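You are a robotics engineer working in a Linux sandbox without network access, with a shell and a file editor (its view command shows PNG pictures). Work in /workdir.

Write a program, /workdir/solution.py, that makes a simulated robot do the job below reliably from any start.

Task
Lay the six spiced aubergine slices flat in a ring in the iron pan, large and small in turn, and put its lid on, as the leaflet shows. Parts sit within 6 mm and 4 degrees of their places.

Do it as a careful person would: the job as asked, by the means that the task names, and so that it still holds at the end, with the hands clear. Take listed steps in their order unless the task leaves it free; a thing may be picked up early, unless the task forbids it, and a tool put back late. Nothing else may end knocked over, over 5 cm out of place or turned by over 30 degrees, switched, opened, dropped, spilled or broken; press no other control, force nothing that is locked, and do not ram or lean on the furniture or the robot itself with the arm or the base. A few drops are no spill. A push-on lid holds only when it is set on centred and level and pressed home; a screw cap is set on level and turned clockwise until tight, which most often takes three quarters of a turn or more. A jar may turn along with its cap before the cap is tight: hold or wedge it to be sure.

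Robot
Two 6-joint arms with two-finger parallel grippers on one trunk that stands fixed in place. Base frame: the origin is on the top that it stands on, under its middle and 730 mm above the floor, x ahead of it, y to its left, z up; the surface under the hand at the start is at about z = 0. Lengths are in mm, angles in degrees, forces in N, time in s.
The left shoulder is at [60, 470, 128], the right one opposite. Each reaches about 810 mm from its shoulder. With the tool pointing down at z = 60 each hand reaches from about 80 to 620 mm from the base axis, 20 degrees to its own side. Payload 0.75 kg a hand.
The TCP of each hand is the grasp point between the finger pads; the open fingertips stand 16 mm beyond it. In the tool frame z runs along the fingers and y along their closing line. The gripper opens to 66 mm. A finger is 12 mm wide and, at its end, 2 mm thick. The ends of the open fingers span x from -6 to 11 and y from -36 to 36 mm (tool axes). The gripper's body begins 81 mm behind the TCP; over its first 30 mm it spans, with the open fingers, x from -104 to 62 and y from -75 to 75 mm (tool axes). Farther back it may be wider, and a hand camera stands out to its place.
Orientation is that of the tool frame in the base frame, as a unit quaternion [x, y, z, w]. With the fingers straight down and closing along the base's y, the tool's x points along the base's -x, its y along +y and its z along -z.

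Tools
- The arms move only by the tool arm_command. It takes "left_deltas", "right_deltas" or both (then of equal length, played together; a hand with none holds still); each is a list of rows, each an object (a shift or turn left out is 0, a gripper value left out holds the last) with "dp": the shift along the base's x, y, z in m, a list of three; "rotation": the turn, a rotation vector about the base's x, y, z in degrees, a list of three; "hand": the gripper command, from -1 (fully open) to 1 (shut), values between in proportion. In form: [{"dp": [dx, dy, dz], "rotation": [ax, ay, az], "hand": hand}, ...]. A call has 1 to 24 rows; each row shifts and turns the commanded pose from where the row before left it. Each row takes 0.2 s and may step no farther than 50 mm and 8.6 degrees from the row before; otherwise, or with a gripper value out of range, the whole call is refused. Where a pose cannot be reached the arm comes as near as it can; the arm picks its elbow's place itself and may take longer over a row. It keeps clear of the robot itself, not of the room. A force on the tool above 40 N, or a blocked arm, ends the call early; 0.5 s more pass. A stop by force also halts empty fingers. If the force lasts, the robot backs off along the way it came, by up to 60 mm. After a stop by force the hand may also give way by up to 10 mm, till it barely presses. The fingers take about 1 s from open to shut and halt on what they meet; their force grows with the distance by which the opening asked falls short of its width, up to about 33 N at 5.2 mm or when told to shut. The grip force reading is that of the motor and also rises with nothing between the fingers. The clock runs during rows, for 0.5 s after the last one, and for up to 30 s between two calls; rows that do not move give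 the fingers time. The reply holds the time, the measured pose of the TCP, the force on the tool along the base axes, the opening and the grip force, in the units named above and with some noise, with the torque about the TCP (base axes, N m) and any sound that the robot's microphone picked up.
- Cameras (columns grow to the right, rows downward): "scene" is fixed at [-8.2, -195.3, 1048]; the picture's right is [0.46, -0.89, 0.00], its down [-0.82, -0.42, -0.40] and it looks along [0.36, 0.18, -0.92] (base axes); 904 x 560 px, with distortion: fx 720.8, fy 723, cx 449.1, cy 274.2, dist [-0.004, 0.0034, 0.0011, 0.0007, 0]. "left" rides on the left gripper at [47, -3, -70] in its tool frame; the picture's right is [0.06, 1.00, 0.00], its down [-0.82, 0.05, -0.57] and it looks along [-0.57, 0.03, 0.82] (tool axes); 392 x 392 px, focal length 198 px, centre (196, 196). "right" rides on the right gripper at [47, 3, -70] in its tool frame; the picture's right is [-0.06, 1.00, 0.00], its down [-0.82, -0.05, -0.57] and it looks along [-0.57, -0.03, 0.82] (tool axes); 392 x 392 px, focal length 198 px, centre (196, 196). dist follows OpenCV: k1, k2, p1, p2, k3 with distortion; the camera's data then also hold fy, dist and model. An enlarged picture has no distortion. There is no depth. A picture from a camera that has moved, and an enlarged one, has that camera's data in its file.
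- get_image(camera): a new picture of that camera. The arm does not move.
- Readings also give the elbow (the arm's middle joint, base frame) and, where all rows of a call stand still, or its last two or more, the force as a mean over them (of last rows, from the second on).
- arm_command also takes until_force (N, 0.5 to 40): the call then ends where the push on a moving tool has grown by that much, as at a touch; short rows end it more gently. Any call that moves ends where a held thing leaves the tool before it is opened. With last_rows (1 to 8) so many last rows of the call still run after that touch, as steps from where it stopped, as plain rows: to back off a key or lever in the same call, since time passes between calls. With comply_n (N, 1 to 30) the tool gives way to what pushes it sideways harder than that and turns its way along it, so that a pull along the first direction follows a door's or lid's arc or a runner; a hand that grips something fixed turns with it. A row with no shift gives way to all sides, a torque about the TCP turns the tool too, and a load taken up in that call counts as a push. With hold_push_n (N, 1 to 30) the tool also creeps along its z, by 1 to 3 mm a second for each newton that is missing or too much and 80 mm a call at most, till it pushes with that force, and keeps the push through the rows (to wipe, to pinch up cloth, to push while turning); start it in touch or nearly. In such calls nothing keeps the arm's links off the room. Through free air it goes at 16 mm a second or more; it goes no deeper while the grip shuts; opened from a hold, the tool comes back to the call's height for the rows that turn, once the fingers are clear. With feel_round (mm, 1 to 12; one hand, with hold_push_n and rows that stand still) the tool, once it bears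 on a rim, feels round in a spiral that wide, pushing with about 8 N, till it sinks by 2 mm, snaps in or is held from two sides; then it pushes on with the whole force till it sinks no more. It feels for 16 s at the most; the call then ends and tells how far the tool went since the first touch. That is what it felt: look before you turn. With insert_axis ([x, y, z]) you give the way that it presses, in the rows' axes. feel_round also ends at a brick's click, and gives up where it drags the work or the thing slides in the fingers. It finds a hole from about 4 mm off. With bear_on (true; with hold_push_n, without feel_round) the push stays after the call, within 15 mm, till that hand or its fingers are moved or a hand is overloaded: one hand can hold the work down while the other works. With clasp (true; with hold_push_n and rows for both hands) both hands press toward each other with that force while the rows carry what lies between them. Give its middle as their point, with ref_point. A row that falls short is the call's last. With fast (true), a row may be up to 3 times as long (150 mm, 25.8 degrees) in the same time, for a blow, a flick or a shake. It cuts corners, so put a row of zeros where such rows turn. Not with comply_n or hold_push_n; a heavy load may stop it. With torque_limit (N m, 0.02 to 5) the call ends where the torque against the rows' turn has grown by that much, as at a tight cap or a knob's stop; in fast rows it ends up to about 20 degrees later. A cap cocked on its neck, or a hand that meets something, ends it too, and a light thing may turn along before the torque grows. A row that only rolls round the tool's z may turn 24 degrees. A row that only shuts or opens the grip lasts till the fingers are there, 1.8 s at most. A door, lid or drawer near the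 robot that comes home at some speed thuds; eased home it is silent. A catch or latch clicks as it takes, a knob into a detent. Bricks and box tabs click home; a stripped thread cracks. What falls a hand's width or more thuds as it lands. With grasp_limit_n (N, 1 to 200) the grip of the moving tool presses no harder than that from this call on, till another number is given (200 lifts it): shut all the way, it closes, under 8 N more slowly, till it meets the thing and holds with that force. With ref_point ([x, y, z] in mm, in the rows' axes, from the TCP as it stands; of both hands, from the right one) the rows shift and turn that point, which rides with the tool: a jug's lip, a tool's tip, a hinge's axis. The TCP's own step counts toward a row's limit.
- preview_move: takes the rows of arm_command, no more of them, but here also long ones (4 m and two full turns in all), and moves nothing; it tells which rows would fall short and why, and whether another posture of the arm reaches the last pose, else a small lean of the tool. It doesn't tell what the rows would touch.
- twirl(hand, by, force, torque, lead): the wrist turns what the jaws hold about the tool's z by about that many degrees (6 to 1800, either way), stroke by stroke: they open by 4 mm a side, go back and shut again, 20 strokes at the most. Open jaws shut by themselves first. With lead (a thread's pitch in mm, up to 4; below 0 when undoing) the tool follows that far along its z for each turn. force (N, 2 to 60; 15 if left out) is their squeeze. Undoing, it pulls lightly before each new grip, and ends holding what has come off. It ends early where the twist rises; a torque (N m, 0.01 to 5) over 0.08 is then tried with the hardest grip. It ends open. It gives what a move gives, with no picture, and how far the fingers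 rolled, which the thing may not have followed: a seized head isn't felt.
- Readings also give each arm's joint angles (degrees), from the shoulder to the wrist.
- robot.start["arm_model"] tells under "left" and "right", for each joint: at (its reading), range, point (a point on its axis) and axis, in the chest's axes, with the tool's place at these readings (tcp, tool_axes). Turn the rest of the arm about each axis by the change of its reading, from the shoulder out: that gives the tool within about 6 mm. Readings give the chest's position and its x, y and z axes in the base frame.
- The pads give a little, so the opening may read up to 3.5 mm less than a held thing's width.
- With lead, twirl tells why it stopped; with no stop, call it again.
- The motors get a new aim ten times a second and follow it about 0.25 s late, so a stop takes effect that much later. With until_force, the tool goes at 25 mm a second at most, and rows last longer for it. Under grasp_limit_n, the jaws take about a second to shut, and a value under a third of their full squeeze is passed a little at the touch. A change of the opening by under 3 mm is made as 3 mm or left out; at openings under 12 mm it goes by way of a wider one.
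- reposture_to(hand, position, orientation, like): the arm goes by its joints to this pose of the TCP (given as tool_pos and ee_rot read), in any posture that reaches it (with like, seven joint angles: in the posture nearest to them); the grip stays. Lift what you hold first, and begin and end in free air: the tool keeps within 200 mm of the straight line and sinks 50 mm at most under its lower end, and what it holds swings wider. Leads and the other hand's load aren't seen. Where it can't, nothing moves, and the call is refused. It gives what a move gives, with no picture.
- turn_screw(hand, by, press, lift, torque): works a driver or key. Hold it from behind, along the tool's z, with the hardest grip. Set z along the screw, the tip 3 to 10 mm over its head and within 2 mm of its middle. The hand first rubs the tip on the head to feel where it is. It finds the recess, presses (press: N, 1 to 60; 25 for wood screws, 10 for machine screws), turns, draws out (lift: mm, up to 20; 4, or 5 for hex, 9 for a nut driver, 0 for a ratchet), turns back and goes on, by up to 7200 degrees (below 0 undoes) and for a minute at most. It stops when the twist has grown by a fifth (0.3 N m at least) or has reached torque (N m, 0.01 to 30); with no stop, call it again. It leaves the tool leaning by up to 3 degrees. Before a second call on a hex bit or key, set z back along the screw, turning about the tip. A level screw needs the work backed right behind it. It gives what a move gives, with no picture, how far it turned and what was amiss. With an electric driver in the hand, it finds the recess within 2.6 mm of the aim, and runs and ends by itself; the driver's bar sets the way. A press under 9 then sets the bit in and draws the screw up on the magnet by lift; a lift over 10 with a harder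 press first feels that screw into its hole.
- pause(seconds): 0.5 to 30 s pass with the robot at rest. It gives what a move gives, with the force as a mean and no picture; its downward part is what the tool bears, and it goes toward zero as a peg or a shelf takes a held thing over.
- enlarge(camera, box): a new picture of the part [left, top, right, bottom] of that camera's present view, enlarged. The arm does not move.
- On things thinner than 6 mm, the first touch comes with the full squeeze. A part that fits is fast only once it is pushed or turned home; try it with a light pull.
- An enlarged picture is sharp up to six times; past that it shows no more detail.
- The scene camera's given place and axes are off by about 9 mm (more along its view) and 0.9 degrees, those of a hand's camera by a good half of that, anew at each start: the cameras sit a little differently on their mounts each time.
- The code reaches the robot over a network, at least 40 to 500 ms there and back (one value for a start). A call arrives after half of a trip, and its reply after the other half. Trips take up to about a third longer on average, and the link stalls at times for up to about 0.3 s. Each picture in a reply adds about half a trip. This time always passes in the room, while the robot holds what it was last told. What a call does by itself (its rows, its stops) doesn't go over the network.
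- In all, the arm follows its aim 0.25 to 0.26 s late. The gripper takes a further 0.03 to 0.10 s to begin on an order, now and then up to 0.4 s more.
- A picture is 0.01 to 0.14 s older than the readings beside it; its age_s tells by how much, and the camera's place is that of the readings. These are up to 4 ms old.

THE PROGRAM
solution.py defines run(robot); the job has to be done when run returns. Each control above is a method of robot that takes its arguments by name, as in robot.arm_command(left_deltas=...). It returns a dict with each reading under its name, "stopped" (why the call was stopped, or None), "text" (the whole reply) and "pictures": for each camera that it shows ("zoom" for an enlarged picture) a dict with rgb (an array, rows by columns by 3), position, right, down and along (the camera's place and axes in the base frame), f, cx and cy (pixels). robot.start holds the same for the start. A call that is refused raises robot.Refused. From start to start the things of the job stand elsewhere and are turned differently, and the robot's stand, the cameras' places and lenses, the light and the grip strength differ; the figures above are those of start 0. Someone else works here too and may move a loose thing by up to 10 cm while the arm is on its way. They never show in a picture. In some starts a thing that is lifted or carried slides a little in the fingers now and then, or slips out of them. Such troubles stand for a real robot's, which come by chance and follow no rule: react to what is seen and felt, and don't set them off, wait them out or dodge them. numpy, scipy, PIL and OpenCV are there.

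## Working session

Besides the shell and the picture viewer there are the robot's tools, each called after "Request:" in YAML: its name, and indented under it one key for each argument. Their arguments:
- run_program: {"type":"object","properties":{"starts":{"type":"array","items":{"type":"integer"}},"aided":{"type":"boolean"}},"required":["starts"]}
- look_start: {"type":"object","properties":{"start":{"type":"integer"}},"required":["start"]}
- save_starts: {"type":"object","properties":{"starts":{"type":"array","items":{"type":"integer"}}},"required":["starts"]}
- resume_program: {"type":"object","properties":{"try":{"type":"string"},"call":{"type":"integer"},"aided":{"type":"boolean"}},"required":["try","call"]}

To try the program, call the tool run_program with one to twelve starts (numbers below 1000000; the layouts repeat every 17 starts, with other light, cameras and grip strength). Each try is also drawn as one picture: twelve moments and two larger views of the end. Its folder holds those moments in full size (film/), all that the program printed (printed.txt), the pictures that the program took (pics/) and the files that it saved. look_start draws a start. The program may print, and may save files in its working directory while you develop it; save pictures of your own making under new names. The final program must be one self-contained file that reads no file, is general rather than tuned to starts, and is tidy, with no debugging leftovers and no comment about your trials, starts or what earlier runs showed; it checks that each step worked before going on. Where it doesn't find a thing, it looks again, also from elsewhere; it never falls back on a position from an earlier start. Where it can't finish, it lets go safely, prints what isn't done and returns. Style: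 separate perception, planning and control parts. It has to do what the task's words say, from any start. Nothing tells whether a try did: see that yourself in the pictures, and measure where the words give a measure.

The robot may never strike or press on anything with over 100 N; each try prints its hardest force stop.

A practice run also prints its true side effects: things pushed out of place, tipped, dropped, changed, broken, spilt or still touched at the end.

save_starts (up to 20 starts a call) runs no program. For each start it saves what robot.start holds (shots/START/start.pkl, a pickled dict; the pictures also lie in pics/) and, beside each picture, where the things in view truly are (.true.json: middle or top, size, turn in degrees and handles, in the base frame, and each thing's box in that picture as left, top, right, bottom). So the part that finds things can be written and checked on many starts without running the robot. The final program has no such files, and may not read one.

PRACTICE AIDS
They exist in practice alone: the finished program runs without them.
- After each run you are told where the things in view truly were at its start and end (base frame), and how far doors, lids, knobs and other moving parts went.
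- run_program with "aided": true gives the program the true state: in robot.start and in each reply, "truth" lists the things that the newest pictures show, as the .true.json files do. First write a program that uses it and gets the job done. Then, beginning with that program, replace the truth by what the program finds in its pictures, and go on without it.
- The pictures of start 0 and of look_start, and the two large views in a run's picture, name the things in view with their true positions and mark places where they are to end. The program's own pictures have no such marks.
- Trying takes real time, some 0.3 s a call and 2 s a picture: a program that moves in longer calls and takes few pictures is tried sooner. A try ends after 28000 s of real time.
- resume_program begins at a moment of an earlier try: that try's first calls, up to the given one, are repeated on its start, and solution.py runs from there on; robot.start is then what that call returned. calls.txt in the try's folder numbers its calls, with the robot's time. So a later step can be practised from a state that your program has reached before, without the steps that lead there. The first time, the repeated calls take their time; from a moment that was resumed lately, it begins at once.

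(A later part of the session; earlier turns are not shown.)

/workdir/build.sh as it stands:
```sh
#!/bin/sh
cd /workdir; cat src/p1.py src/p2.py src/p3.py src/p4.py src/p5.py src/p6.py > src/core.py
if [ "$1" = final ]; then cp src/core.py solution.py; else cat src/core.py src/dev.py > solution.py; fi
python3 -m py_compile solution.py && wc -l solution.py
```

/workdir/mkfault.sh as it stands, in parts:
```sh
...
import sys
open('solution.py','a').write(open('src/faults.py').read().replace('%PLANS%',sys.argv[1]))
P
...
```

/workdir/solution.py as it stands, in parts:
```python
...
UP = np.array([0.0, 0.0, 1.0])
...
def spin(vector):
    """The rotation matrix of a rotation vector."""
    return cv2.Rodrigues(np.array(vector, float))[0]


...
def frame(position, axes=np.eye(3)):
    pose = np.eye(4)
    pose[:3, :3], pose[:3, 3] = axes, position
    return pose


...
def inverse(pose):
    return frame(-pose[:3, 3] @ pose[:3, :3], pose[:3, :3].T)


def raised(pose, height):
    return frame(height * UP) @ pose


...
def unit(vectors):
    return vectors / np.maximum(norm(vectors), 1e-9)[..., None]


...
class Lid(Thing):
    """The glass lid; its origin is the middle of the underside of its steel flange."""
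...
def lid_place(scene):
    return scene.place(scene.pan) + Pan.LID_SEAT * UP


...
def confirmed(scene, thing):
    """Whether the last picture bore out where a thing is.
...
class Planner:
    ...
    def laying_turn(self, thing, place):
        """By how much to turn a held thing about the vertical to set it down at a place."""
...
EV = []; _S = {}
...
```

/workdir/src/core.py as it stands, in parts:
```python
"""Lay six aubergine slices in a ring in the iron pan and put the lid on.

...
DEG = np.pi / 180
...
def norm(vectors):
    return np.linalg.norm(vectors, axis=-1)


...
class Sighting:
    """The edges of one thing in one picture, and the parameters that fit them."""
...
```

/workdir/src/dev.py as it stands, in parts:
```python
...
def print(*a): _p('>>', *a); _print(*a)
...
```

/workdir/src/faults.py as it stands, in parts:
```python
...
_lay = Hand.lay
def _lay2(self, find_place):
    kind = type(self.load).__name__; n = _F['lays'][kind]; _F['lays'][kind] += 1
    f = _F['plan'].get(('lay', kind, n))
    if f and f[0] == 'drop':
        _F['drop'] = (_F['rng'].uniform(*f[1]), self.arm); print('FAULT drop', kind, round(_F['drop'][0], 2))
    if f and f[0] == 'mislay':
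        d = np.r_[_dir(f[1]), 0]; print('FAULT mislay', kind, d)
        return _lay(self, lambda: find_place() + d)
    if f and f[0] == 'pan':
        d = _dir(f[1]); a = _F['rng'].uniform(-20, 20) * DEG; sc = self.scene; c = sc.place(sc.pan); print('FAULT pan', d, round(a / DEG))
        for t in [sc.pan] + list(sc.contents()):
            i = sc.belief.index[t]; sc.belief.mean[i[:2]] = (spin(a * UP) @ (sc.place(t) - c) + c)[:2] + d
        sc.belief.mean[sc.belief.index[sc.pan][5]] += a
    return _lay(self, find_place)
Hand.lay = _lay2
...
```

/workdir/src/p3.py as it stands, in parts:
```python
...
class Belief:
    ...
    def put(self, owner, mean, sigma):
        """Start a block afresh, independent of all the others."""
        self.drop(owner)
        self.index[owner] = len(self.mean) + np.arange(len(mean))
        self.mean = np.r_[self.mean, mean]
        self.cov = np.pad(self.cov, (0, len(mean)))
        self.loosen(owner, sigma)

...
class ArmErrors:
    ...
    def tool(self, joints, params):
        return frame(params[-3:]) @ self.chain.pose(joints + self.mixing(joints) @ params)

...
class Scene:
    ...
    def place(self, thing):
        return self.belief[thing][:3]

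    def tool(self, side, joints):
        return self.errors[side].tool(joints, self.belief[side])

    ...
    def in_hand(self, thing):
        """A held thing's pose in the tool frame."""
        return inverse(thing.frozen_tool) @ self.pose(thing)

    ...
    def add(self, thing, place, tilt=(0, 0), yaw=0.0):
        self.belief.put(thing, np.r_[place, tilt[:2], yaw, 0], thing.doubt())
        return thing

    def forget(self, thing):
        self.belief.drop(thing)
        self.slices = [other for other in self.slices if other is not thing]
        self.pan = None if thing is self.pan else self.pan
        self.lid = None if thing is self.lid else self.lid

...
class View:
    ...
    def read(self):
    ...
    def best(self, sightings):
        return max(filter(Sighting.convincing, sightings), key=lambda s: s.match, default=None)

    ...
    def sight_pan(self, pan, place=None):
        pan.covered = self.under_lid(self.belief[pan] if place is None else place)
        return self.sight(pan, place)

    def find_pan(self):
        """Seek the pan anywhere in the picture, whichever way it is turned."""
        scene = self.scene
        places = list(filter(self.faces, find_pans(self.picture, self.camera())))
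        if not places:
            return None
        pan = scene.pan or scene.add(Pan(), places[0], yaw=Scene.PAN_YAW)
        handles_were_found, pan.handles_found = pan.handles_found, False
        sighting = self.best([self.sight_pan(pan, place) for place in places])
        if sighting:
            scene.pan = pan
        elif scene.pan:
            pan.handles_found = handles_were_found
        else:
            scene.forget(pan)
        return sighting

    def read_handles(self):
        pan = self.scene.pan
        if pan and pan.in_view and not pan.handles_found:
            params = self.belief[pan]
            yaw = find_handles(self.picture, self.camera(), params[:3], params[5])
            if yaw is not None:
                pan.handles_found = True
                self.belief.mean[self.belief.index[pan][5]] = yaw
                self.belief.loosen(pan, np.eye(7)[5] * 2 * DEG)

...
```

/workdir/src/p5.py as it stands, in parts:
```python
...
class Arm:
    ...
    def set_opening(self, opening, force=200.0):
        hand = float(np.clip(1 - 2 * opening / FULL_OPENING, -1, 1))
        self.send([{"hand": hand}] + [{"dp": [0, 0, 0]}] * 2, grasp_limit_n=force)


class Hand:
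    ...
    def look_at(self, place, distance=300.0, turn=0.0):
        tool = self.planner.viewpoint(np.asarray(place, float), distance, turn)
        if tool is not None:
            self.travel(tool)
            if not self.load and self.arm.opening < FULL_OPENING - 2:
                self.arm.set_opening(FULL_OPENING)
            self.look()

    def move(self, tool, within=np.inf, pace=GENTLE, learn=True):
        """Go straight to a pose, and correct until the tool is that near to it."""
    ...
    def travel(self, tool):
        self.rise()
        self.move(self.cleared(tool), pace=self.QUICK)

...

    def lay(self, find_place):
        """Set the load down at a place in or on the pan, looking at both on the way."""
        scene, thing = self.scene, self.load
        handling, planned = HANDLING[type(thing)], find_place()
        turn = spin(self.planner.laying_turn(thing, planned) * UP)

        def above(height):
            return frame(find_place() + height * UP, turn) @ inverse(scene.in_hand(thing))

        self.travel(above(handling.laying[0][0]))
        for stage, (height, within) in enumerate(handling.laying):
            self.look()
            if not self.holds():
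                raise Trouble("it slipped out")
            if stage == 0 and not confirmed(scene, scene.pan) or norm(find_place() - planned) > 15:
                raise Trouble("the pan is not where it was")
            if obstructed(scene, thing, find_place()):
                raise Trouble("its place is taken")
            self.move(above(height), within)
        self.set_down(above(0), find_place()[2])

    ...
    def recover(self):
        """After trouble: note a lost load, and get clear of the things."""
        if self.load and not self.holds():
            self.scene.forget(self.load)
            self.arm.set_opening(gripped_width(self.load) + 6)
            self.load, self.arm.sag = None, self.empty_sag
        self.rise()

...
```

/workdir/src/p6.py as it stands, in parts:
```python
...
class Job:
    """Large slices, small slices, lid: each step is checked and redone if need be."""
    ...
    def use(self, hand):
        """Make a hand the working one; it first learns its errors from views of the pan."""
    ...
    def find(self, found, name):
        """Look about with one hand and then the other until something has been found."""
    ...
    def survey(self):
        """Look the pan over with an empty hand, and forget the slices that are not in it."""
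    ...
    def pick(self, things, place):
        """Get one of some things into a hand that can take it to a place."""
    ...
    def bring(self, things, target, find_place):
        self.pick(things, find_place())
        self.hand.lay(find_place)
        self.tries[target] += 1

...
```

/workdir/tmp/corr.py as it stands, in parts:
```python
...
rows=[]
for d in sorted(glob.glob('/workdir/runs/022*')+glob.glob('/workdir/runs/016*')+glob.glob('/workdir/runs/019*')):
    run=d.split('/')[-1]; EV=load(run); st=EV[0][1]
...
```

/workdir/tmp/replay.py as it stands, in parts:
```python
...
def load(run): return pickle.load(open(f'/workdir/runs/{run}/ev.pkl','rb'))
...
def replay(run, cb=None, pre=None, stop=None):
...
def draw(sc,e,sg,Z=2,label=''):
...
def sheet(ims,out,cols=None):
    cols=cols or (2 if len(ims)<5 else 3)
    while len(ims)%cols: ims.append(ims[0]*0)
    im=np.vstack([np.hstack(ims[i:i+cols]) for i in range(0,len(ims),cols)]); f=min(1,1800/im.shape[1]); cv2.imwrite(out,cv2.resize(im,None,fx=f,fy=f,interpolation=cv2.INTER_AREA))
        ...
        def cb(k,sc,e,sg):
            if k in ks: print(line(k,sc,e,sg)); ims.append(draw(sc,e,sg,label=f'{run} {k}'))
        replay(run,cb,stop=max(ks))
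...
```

View /workdir/tmp/a.png

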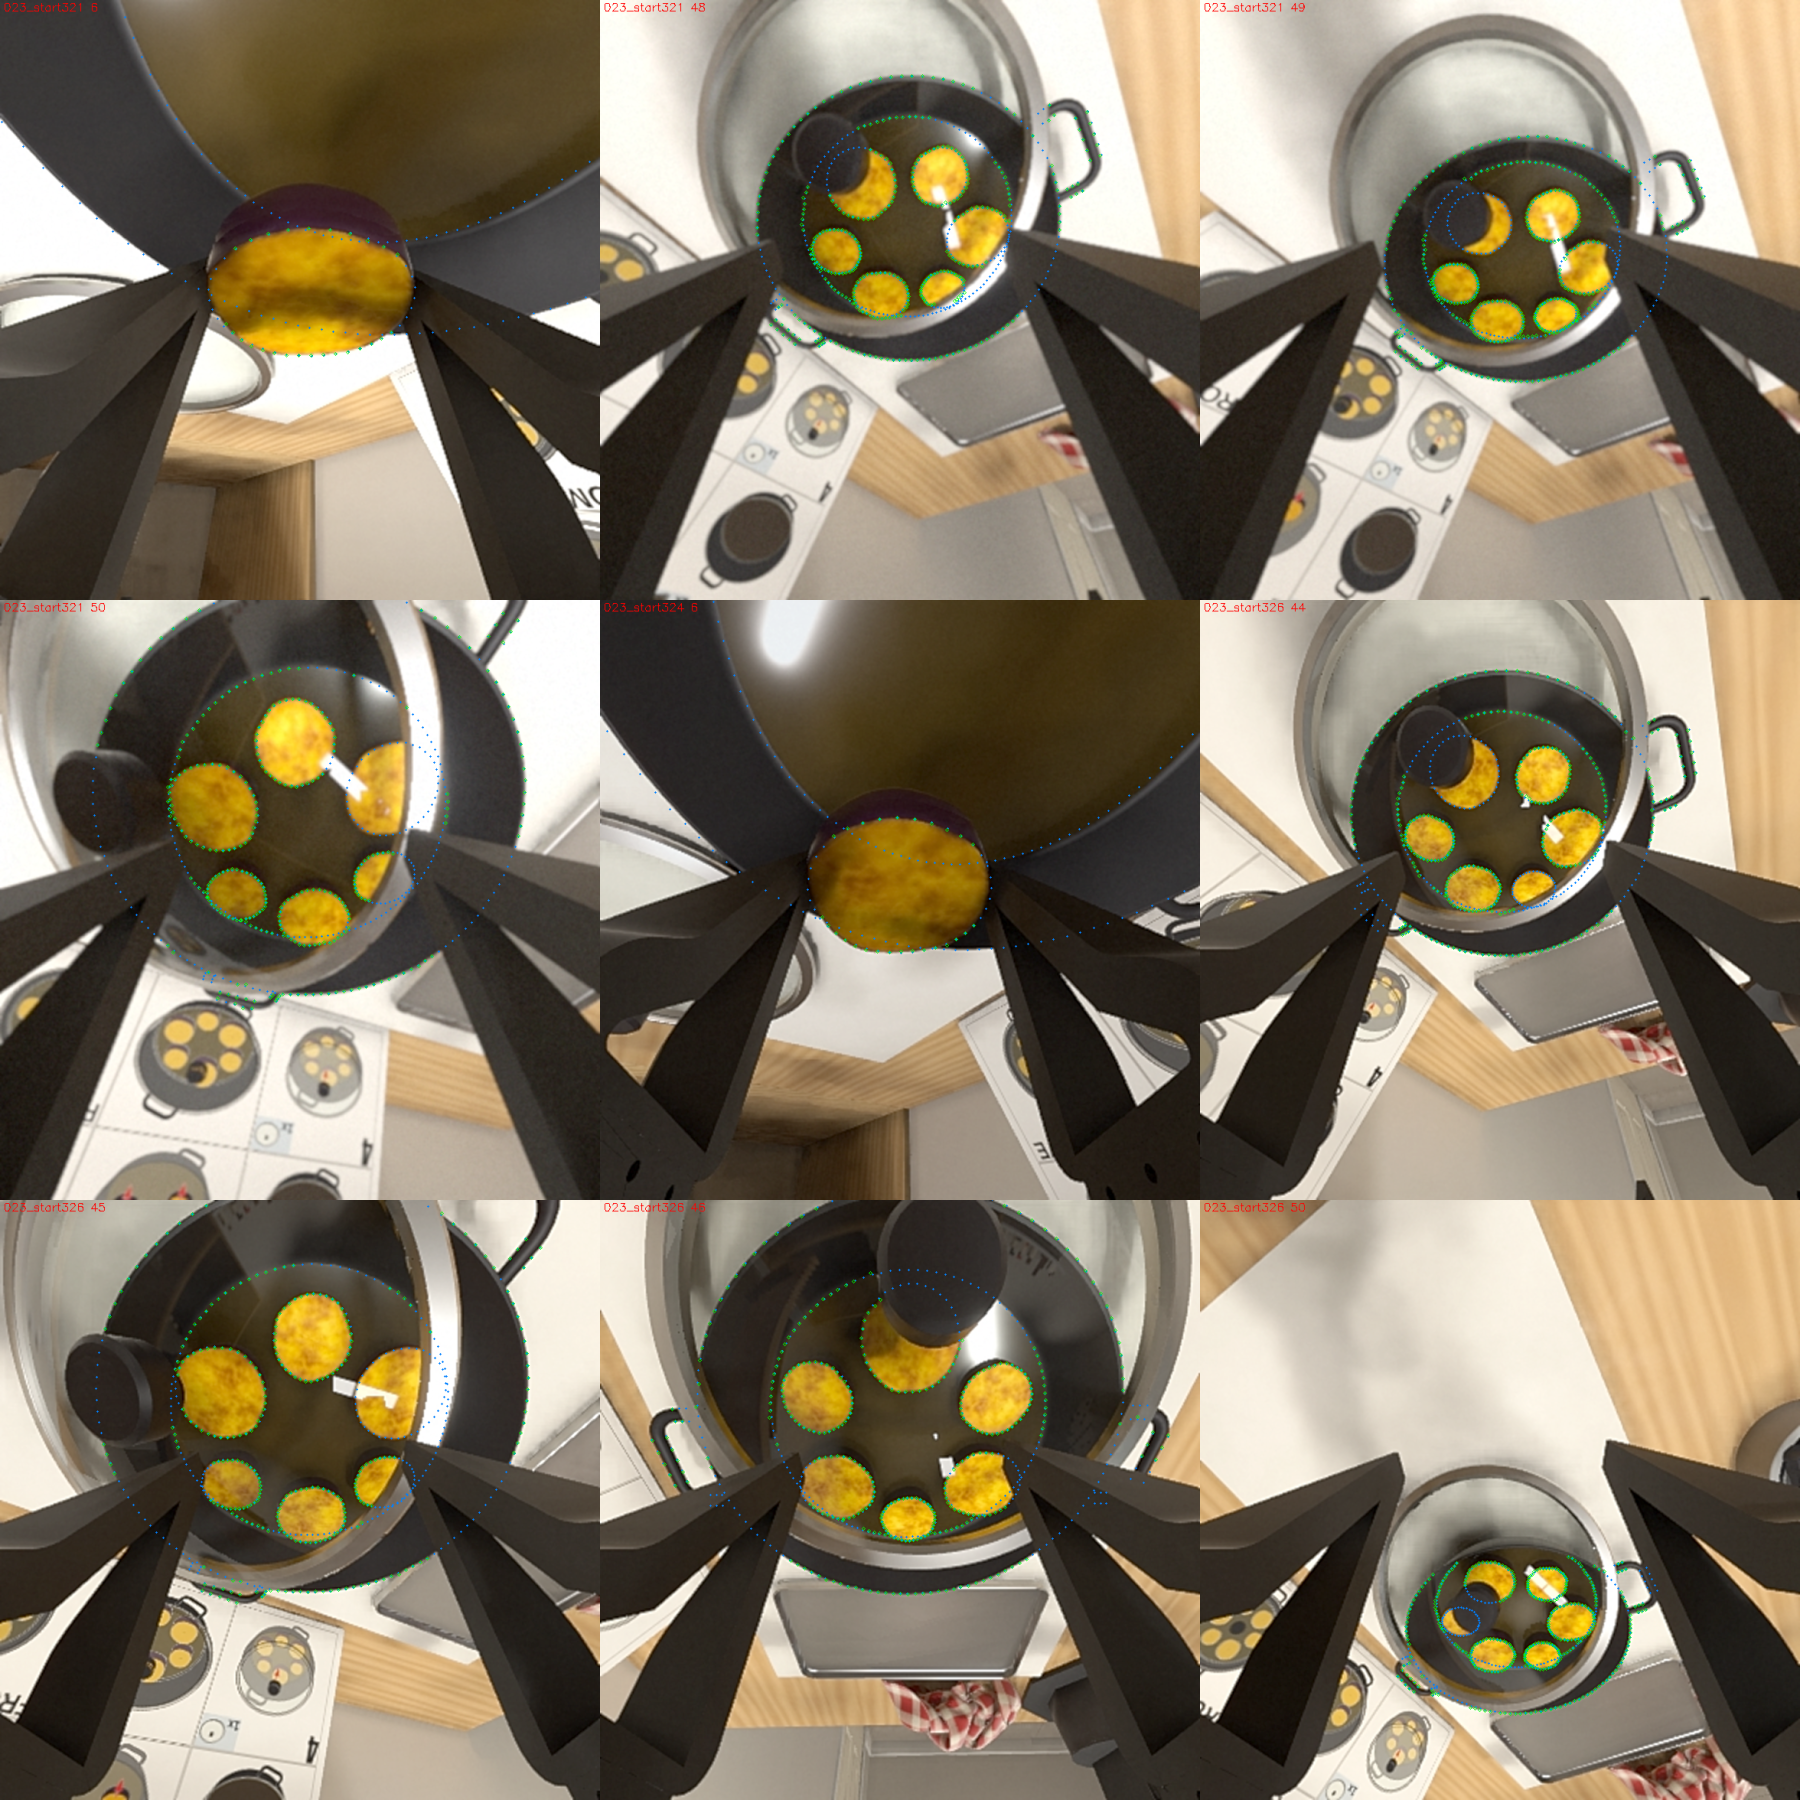

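```bash
cd /workdir/tmp; python3 - <<'P'
from replay import *
import glob
for d in sorted(glob.glob('/workdir/runs/02[013]*')+glob.glob('/workdir/runs/019*')):
    run=d.split('/')[-1]; k=-1; last=None; pan=None
    for e in load(run):
        if e[0]=='observe':
            k+=1
            pan=next((t for t in e[6] or [] if 'iron pan' in t['name']),pan)
            t=[t for t in e[6] or [] if 'lid' in t['name']]
            if t and pan and t[0].get('tilt',0)>1:
                v=(round(norm((np.array(t[0]['centre'])-pan['centre'])[:2])),t[0]['centre'][2],t[0].get('tilt'))
                if v!=last: print(run,k,v)
                last=v
_i=Sighting.__init__
def init(self,*a,**k):
    _i(self,*a,**k)
    if isinstance(self.thing,Pan) and ON: print('   pan seen %.2f match %.2f clear %.2f'%(self.seen,self.match,getattr(self,'clear',np.zeros(1)).mean()),(self.params-a[3])/[1,1,1,DEG,DEG,DEG,1],np.sqrt(np.diag(a[4]))/[1,1,1,DEG,DEG,DEG,1])
Sighting.__init__=init
for run,ks in (('023_start321',(6,12)),('023_start324',(6,13)),('022_start307',(36,37))):
    def pre(k,sc,e):
        global ON; ON=k in ks
        if ON: print(run,k)
    replay(run,None,pre,stop=max(ks))
P
```

```text
020_start1 64 (1, 105.0, 2)
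020_start5 68 (11, 90.0, 3)
020_start5 72 (2, 120.0, 3)
020_start5 73 (1, 110.0, 3)
020_start8 61 (9, 90.0, 2)
021_start8 44 (151, 74.0, 16)
021_start9 44 (242, 64.0, 11)
021_start9 51 (186, 71.0, 15)
023_start320 44 (167, 72.0, 16)
023_start321 48 (87, 82.0, 22)
023_start322 44 (143, 74.0, 17)
023_start323 44 (150, 74.0, 16)
023_start324 48 (159, 73.0, 16)
023_start325 44 (139, 75.0, 17)
023_start326 44 (85, 83.0, 22)
023_start327 46 (157, 73.0, 16)
023_start321 6
   pan seen 0.17 match 1.00 clear 1.00 [ 0.3  1.1  0.5  0.2 -0.2 -0.   0. ] [3.8 3.4 3.  0.7 0.7 1.1 0.1]
023_start321 12
   pan seen 0.73 match 0.92 clear 0.92 [-0.8  0.8  0.5  0.2  0.   0.  -0.1] [3.7 3.7 2.7 0.7 0.7 1.1 0.1]
023_start324 6
   pan seen 0.21 match 0.92 clear 0.92 [ 0.8  1.3  0.5  0.3 -0.4  0.   0. ] [3.7 3.4 3.  0.7 0.7 1.1 0.1]
   pan seen 0.21 match 0.92 clear 0.92 [-5.9 15.2  0.5  0.2 -0.4  0.   0. ] [12.  12.   3.   0.7  0.7  1.1  0.1]
   pan seen 0.21 match 0.94 clear 0.94 [-6.1  3.4  0.6  0.1 -0.5 -0.   0. ] [12.  12.   3.   0.7  0.7  1.1  0.1]
   pan seen 0.21 match 0.92 clear 0.92 [-10.1  -8.6   0.6   0.1  -0.5  -0.    0. ] [12.  12.   3.   0.7  0.7  1.1  0.1]
023_start324 13
   pan seen 0.20 match 0.89 clear 0.89 [ 0.9  1.   0.6  0.3 -0.2  0.2 -0. ] [3.7 3.5 3.  0.7 0.7 1.1 0.1]
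022_start307 36
   pan seen 0.25 match 0.67 clear 0.67 [ 0.5 -1.5 -2.2  0.2 -0.1 -0.  -0. ] [3.3 3.3 2.5 0.7 0.6 1.1 0.1]
   pan seen 0.32 match 0.57 clear 0.57 [ 5.2  3.  -5.1  0.4 -0.8 -0.  -0. ] [12.  12.   2.5  0.7  0.6  1.1  0.1]
   pan seen 0.28 match 0.64 clear 0.64 [ 1.4 -8.  -3.9  0.6 -0.6 -0.  -0. ] [12.  12.   2.5  0.7  0.6  1.1  0.1]
   pan seen 0.32 match 0.47 clear 0.47 [ -7.  -17.8  -6.3   0.   -1.   -0.   -0. ] [12.  12.   2.5  0.7  0.6  1.1  0.1]
022_start307 37
   pan seen 0.19 match 0.78 clear 0.78 [ 0.2  0.4 -0.3 -0.1 -0.1  0.   0. ] [2.8 2.8 1.9 0.6 0.6 1.1 0.1]
   pan seen 0.19 match 0.78 clear 0.78 [ 2.4 10.  -0.3 -0.1 -0.1  0.   0. ] [12.  12.   1.9  0.6  0.6  1.1  0.1]
   pan seen 0.19 match 0.78 clear 0.78 [-5.6 -2.  -0.2 -0.1 -0.1  0.   0. ] [12.  12.   1.9  0.6  0.6  1.1  0.1]
   pan seen 0.21 match 0.00 clear 0.53 [  1.2 -18.9  -2.    0.7   1.5   0.   -0. ] [12.  12.   1.9  0.6  0.6  1.1  0.1]
```

```bash
cd /workdir/tmp; python3 - <<'P'
from replay import *
_i=Sighting.__init__
def init(self,*a,**k):
    _i(self,*a,**k)
    if isinstance(self.thing,Pan) and ON: print('   pan h=%d seen %.2f match %.2f clear %.2f'%(self.thing.handles_found,self.seen,self.match,getattr(self,'clear',np.zeros(1)).mean()),(self.params-a[3])/[1,1,1,DEG,DEG,DEG,1],np.sqrt(np.diag(a[4]))/[1,1,1,DEG,DEG,DEG,1])
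Sighting.__init__=init
ims=[]
for run,ks in (('023_start321',(3,4,5)),('023_start324',(3,4)),('022_start307',(34,35))):
    def pre(k,sc,e):
        global ON; ON=k in ks
        if ON: print(run,k)
    def cb(k,sc,e,sg):
        if ON: print('   ->',sc.pan.handles_found)
        if ON and k in(4,34): ims.append(draw(sc,e,sg,label=run))
    replay(run,cb,pre,stop=max(ks))
sheet(ims,'a.png',3)
P
```

```text
023_start321 3
   pan h=1 seen 0.22 match 0.96 clear 0.96 [ 2.4 -3.9 -0.5 -0.2  0.5  0.2 -0. ] [7.8 4.1 6.3 0.7 0.8 1.1 0.1]
   -> True
023_start321 4
   pan h=0 seen 0.30 match 0.84 clear 0.84 [ 12.3 -43.9   2.3  -0.3  -0.4   0.   -0. ] [12.  12.   3.5  0.7  0.7  1.1  0.1]
   -> False
023_start321 5
   -> False
023_start324 3
   pan h=1 seen 0.24 match 0.96 clear 0.96 [-0.5 -4.7  0.9 -0.4  0.4  0.3 -0. ] [7.9 4.1 6.3 0.7 0.8 1.1 0.1]
   -> True
023_start324 4
   pan h=0 seen 0.30 match 0.84 clear 0.84 [ 14.5 -31.1   1.8  -0.2  -0.3   0.   -0. ] [12.  12.   3.1  0.7  0.7  1.1  0.1]
   pan h=0 seen 0.30 match 0.84 clear 0.84 [ 14.2 -42.7   2.   -0.2  -0.4   0.   -0. ] [12.  12.   3.1  0.7  0.7  1.1  0.1]
   -> False
022_start307 34
   pan h=0 seen 0.52 match 0.91 clear 0.91 [14.8 -6.3  0.3  0.  -0.2 -0.  -0. ] [12.  12.   3.4  0.7  0.6  1.1  0.1]
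   -> False
022_start307 35
   -> False
```

```bash
cd /workdir; python3 - <<'P'
p='src/p3.py'; s=open(p).read()
old=s[s.index("        handles_were_found, pan.handles_found ="):s.index("    def read_handles")]
new='''        handles_found, pan.handles_found = pan.handles_found, False
        sighting = self.best([self.sight_pan(pan, place) for place in places])
        pan.handles_found = handles_found
        if sighting:
            scene.pan = pan
        elif not scene.pan:
            scene.forget(pan)
        return sighting

'''
s=s.replace(old,new); open(p,'w').write(s)
p='src/p5.py'; s=open(p).read()
s=s.replace("def lay(self, find_place):","def lay(self, find_place, pan_just_seen):")
old='''            if stage == 0 and not confirmed(scene, scene.pan) or norm(find_place() - planned) > 15:
'''
new='''            pan_is_there = stage > 0 or pan_just_seen or confirmed(scene, scene.pan)
            if not pan_is_there or norm(find_place() - planned) > 15:
'''
assert old in s
s=s.replace(old,new); open(p,'w').write(s)
p='src/p6.py'; s=open(p).read()
old='''        self.pick(things, find_place())
        self.hand.lay(find_place)
'''
new='''        """Take one of some things to its target; one still held has waited out a survey."""
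        held = self.load() is not None
        self.pick(things, find_place())
        self.hand.lay(find_place, pan_just_seen=held)
'''
assert old in s
s=s.replace(old,new); open(p,'w').write(s)
p='src/faults.py'; s=open(p).read()
s=s.replace("def _lay2(self, find_place):","def _lay2(self, find_place, **kw):").replace("lambda: find_place() + d)","lambda: find_place() + d, **kw)").replace("return _lay(self, find_place)","return _lay(self, find_place, **kw)")
open(p,'w').write(s)
P
cat > src/lab.py <<'P'

# DEV ONLY: lid drop lab
def _lab(robot):
    job = Job(robot); sc = job.scene; rng = np.random.default_rng(int(abs(robot.start['right_tool_pos'][0]) * 10 + abs(robot.start['left_tool_pos'][1]) * 1000))
    job.open_slots = lambda: []
    job.hand = job.hands[1]; job.use(job.hand); sc.lid_wanted = True; hand = job.hand
    _c = globals()['confirmed']; globals()['confirmed'] = lambda s, t: True
    for d in rng.permutation([18, 28, 40, 55, 70, 90, 115]):
        try:
            job.find(lambda: sc.lid, 'lid'); job.pick([sc.lid], lid_place(sc)); hand = job.hand
            a = rng.uniform(-115, -75) * DEG; place = lid_place(sc) + d * np.array([np.cos(a), np.sin(a), 0])
            turn = spin(hand.planner.laying_turn(sc.lid, lid_place(sc)) * UP)
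            hand.travel(frame(place, turn) @ inverse(sc.in_hand(sc.lid)))
            hand.arm.set_opening(66); hand.arm.set_opening(55); hand.recover(); 
            if hand.load: sc.forget(hand.load); hand.load = None; hand.arm.sag = hand.empty_sag
            hand.move(raised(hand.tool(), 50))
            n0 = sum(e[0] == 'observe' for e in EV)
            job.survey()
            for spot in job.SIDE_SPOTS[2:4]: hand.look_at([spot[0], -spot[1], 12])
            job.look_at(sc.pan)
            tl = next(t for t in _S['truth'] if 'lid' in t['name']); tp = next(t for t in _S['truth'] if 'iron pan' in t['name'])
            off = np.array(tl['centre']) - tp['centre']; tilt = np.cross(UP, unit(off * [1, 1, 0])) * tl.get('tilt', 0) * DEG
            origin = sc.place(sc.pan) + [0, 0, 22] + off - 23 * spin(tilt)[:, 2]
            print('DROP', d, 'pic', n0, 'off', round(norm(off[:2])), 'z', tl['centre'][2], 'tilt', tl.get('tilt'), 'found', sc.lid and (sc.lid.on_pan, sc.place(sc.lid) - origin))
            if not sc.lid or norm(sc.place(sc.lid) - origin) > 6:
                if sc.lid: sc.forget(sc.lid)
                sc.lid = sc.add(Lid(False), origin, tilt); sc.belief.put(sc.lid, sc.belief[sc.lid], [2, 2, 2, .02, .02, .001, .1]); EV.append(('cheat', sc.belief[sc.lid]))
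                sc.lid_wanted = False
            job.pick([sc.lid], lid_place(sc)); sc.lid_wanted = True
        except Trouble as t:
            print('T', t); hand.recover()
    globals()['confirmed'] = _c
_run = _lab
P
./build.sh; cat src/lab.py >> solution.py; python3 -m py_compile solution.py
```

```text
1827 solution.py
```

Request:
run_program:
  starts: [330,331,332,333]
  aided: true

```text
start 330: the program ran to its end; ended at 405 s after 222 calls; force stops 0; side effects: kr lid is still touched; picture: runs/024_start330/film.png
truly, at the start (base frame, mm): iron pan middle [343.0, 70.0, 37.0], turned -91.0 degrees; large spiced slice middle [257.0, 368.0, 25.0], turned -91.0 degrees; small spiced slice middle [255.0, 284.0, 25.0], turned -21.0 degrees; large spiced slice middle [343.0, 283.0, 25.0], turned 49.0 degrees; small spiced slice middle [433.0, 365.0, 25.0], turned 119.0 degrees; large spiced slice middle [431.0, 281.0, 25.0], turned -171.0 degrees; small spiced slice middle [345.0, 366.0, 25.0], turned -101.0 degrees; domed pan lid middle [274.0, -248.0, 43.0], turned -55.0 degrees; slice tray middle [344.0, 325.0, 18.0], turned -91.0 degrees; red towel middle [271.0, 528.0, 25.0], its own corners [[364.0, 456.0, 1.0], [257.0, 548.0, 1.0], [221.0, 462.0, 1.0], [352.0, 572.0, 1.0]], 21% lying open; white styling board middle [338.0, 50.0, 6.0], turned -91.0 degrees
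truly, at the end (base frame, mm): iron pan middle [343.0, 70.0, 37.0], turned -91.0 degrees; large spiced slice middle [257.0, 368.0, 25.0], turned -91.0 degrees; small spiced slice middle [255.0, 284.0, 25.0], turned -21.0 degrees; large spiced slice middle [343.0, 283.0, 25.0], turned 49.0 degrees; small spiced slice middle [433.0, 365.0, 25.0], turned 119.0 degrees; large spiced slice middle [431.0, 281.0, 25.0], turned -171.0 degrees; small spiced slice middle [345.0, 366.0, 25.0], turned -101.0 degrees; domed pan lid middle [339.0, 50.0, 112.0], turned 52.0 degrees; white styling board middle [338.0, 50.0, 6.0], turned -91.0 degrees; slice tray middle [344.0, 325.0, 18.0], turned -91.0 degrees; red towel middle [271.0, 528.0, 25.0], its own corners [[364.0, 456.0, 1.0], [257.0, 548.0, 1.0], [221.0, 462.0, 1.0], [352.0, 572.0, 1.0]], 21% lying open; pan leaflet middle [646.0, 30.0, 133.0], turned -90.0 degrees
DROP 90 pic 7 off 100 z 80.0 tilt 20 found None
DROP 70 pic 15 off 89 z 82.0 tilt 22 found None
DROP 115 pic 23 off 121 z 77.0 tilt 18 found None
DROP 40 pic 31 off 33 z 92.0 tilt 9 found None
DROP 18 pic 39 off 27 z 91.0 tilt 7 found None
DROP 55 pic 47 off 89 z 82.0 tilt 22 found None
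DROP 28 pic 55 off 22 z 91.0 tilt 6 found None
TRUE [99 99 99 99 99 99] (array([ -4., -20.,  25.]), 6)
takes 8 warn 0

start 331: the program ran to its end; ended at 458 s after 269 calls; force stops 0; side effects: none; picture: runs/024_start331/film.png
truly, at the start (base frame, mm): iron pan middle [337.0, 17.0, 37.0], turned -89.0 degrees; large spiced slice middle [237.0, 311.0, 25.0], turned -89.0 degrees; small spiced slice middle [239.0, 227.0, 25.0], turned -19.0 degrees; large spiced slice middle [327.0, 230.0, 25.0], turned 51.0 degrees; small spiced slice middle [412.0, 316.0, 25.0], turned 121.0 degrees; large spiced slice middle [414.0, 232.0, 25.0], turned -169.0 degrees; small spiced slice middle [325.0, 313.0, 25.0], turned -99.0 degrees; domed pan lid middle [361.0, -282.0, 43.0], turned -107.0 degrees; slice tray middle [326.0, 272.0, 18.0], turned -89.0 degrees; red towel middle [271.0, 478.0, 25.0], its own corners [[364.0, 406.0, 1.0], [257.0, 498.0, 1.0], [221.0, 412.0, 1.0], [352.0, 522.0, 1.0]], 21% lying open; white styling board middle [333.0, -3.0, 6.0], turned -89.0 degrees
truly, at the end (base frame, mm): iron pan middle [337.0, 17.0, 37.0], turned -89.0 degrees; large spiced slice middle [237.0, 311.0, 25.0], turned -89.0 degrees; small spiced slice middle [239.0, 227.0, 25.0], turned -19.0 degrees; large spiced slice middle [327.0, 230.0, 25.0], turned 51.0 degrees; small spiced slice middle [412.0, 316.0, 25.0], turned 121.0 degrees; large spiced slice middle [414.0, 232.0, 25.0], turned -169.0 degrees; small spiced slice middle [325.0, 313.0, 25.0], turned -99.0 degrees; domed pan lid middle [313.0, -72.0, 81.0], turned -75.0 degrees; red towel middle [271.0, 478.0, 25.0], its own corners [[364.0, 406.0, 1.0], [257.0, 498.0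, 1.0], [221.0, 412.0, 1.0], [352.0, 522.0, 1.0]], 21% lying open; slice tray middle [326.0, 272.0, 18.0], turned -89.0 degrees
DROP 55 pic 6 off 91 z 82.0 tilt 21 found None
T stopped in row 6 (right hand): the held thing left the tool; the commanded pose is now the measured one
T lid is not to be seen
T lid is not to be seen
T lid is not to be seen
T lid is not to be seen
T lid is not to be seen
T lid is not to be seen
TRUE [99 99 99 99 99 99] (array([-24., -89.,  -6.]), 21)
takes 2 warn 1

start 332: the program ran to its end; ended at 430 s after 220 calls; force stops 0; side effects: kr lid is still touched; picture: runs/024_start332/film.png
truly, at the start (base frame, mm): iron pan middle [347.0, -27.0, 37.0], turned -91.0 degrees; large spiced slice middle [260.0, 271.0, 25.0], turned -91.0 degrees; small spiced slice middle [259.0, 188.0, 25.0], turned -21.0 degrees; large spiced slice middle [347.0, 186.0, 25.0], turned 49.0 degrees; small spiced slice middle [436.0, 268.0, 25.0], turned 119.0 degrees; large spiced slice middle [434.0, 184.0, 25.0], turned -171.0 degrees; small spiced slice middle [348.0, 270.0, 25.0], turned -101.0 degrees; domed pan lid middle [285.0, -342.0, 43.0], turned -87.0 degrees; white styling board middle [342.0, -47.0, 6.0], turned -91.0 degrees; slice tray middle [347.0, 228.0, 18.0], turned -91.0 degrees; red towel middle [271.0, 428.0, 25.0], its own corners [[364.0, 356.0, 1.0], [257.0, 448.0, 1.0], [221.0, 362.0, 1.0], [351.0, 473.0, 1.0]], 21% lying open; pan leaflet middle [646.0, -70.0, 133.0], turned -90.0 degrees
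truly, at the end (base frame, mm): iron pan middle [347.0, -27.0, 37.0], turned -91.0 degrees; large spiced slice middle [260.0, 271.0, 25.0], turned -91.0 degrees; small spiced slice middle [259.0, 188.0, 25.0], turned -21.0 degrees; large spiced slice middle [347.0, 186.0, 25.0], turned 49.0 degrees; small spiced slice middle [436.0, 268.0, 25.0], turned 119.0 degrees; large spiced slice middle [434.0, 184.0, 25.0], turned -171.0 degrees; small spiced slice middle [348.0, 270.0, 25.0], turned -101.0 degrees; domed pan lid middle [349.0, -77.0, 113.0], turned 1.0 degrees; white styling board middle [342.0, -47.0, 6.0], turned -91.0 degrees; red towel middle [271.0, 428.0, 25.0], its own corners [[364.0, 356.0, 1.0], [257.0, 448.0, 1.0], [221.0, 362.0, 1.0], [351.0, 473.0, 1.0]], 21% lying open; slice tray middle [347.0, 228.0, 18.0], turned -91.0 degrees; pan leaflet middle [646.0, -70.0, 133.0], turned -90.0 degrees
DROP 70 pic 6 off 88 z 82.0 tilt 21 found None
DROP 55 pic 14 off 51 z 93.0 tilt 0 found None
DROP 18 pic 22 off 13 z 90.0 tilt 4 found (True, array([-0.6, -5.1, -1.4]))
T it is no longer there
DROP 115 pic 31 off 124 z 76.0 tilt 18 found None
DROP 90 pic 39 off 98 z 80.0 tilt 20 found None
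DROP 28 pic 47 off 22 z 91.0 tilt 6 found None
DROP 40 pic 55 off 47 z 93.0 tilt 0 found None
TRUE [99 99 99 99 99 99] (array([  2., -50.,  26.]), 1)
takes 9 warn 0

start 333: the program ran to its end; ended at 420 s after 216 calls; force stops 0; side effects: kr lid is still touched; picture: runs/024_start333/film.png
truly, at the start (base frame, mm): iron pan middle [356.0, 50.0, 37.0], turned -90.0 degrees; large spiced slice middle [263.0, 347.0, 25.0], turned -90.0 degrees; small spiced slice middle [263.0, 263.0, 25.0], turned -20.0 degrees; large spiced slice middle [351.0, 263.0, 25.0], turned 50.0 degrees; small spiced slice middle [439.0, 347.0, 25.0], turned 120.0 degrees; large spiced slice middle [439.0, 263.0, 25.0], turned -170.0 degrees; small spiced slice middle [351.0, 347.0, 25.0], turned -100.0 degrees; domed pan lid middle [336.0, -278.0, 43.0], turned -21.0 degrees; red towel middle [271.0, 528.0, 25.0], its own corners [[364.0, 456.0, 1.0], [257.0, 548.0, 1.0], [221.0, 462.0, 1.0], [352.0, 572.0, 1.0]], 21% lying open; slice tray middle [351.0, 305.0, 18.0], turned -90.0 degrees
truly, at the end (base frame, mm): iron pan middle [356.0, 50.0, 37.0], turned -90.0 degrees; large spiced slice middle [263.0, 347.0, 25.0], turned -90.0 degrees; small spiced slice middle [263.0, 263.0, 25.0], turned -20.0 degrees; large spiced slice middle [351.0, 263.0, 25.0], turned 50.0 degrees; small spiced slice middle [439.0, 347.0, 25.0], turned 120.0 degrees; large spiced slice middle [439.0, 263.0, 25.0], turned -170.0 degrees; small spiced slice middle [351.0, 347.0, 25.0], turned -100.0 degrees; domed pan lid middle [356.0, -52.0, 112.0], turned 58.0 degrees; white styling board middle [351.0, 30.0, 6.0], turned -90.0 degrees; red towel middle [271.0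, 528.0, 25.0], its own corners [[364.0, 456.0, 1.0], [257.0, 548.0, 1.0], [221.0, 462.0, 1.0], [352.0, 572.0, 1.0]], 21% lying open; slice tray middle [351.0, 305.0, 18.0], turned -90.0 degrees; pan leaflet middle [646.0, 30.0, 133.0], turned -90.0 degrees
DROP 115 pic 6 off 124 z 76.0 tilt 18 found None
DROP 40 pic 14 off 41 z 93.0 tilt 0 found None
DROP 18 pic 22 off 17 z 90.0 tilt 5 found (True, array([-0.9, -2.6, -0.8]))
DROP 55 pic 30 off 87 z 82.0 tilt 22 found None
DROP 28 pic 38 off 23 z 91.0 tilt 6 found None
DROP 70 pic 46 off 90 z 82.0 tilt 21 found None
DROP 90 pic 54 off 100 z 80.0 tilt 20 found (False, array([2.2, 1.6, 4.7]))
TRUE [99 99 99 99 99 99] (array([   0., -102.,   25.]), 20)
takes 8 warn 0
```

```bash
cd /workdir/tmp; python3 - <<'P'
from replay import *
ims=[]
for run,ks in (('024_start330',(7,23,31,32,55)),('024_start332',(6,14,15,47)),('024_start333',(14,22,54))):
    O=[e for e in load(run) if e[0]=='observe']
    for k in ks:
        im=cv2.resize(np.array(O[k][2]['rgb'])[:,:,::-1].copy(),None,fx=1.15,fy=1.15,interpolation=cv2.INTER_CUBIC)
        cv2.putText(im,f'{run} {k}',(4,14),0,0.5,(0,0,255),1); ims.append(im)
sheet(ims,'a.png',4)
P
echo ok
```

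```text
ok
```

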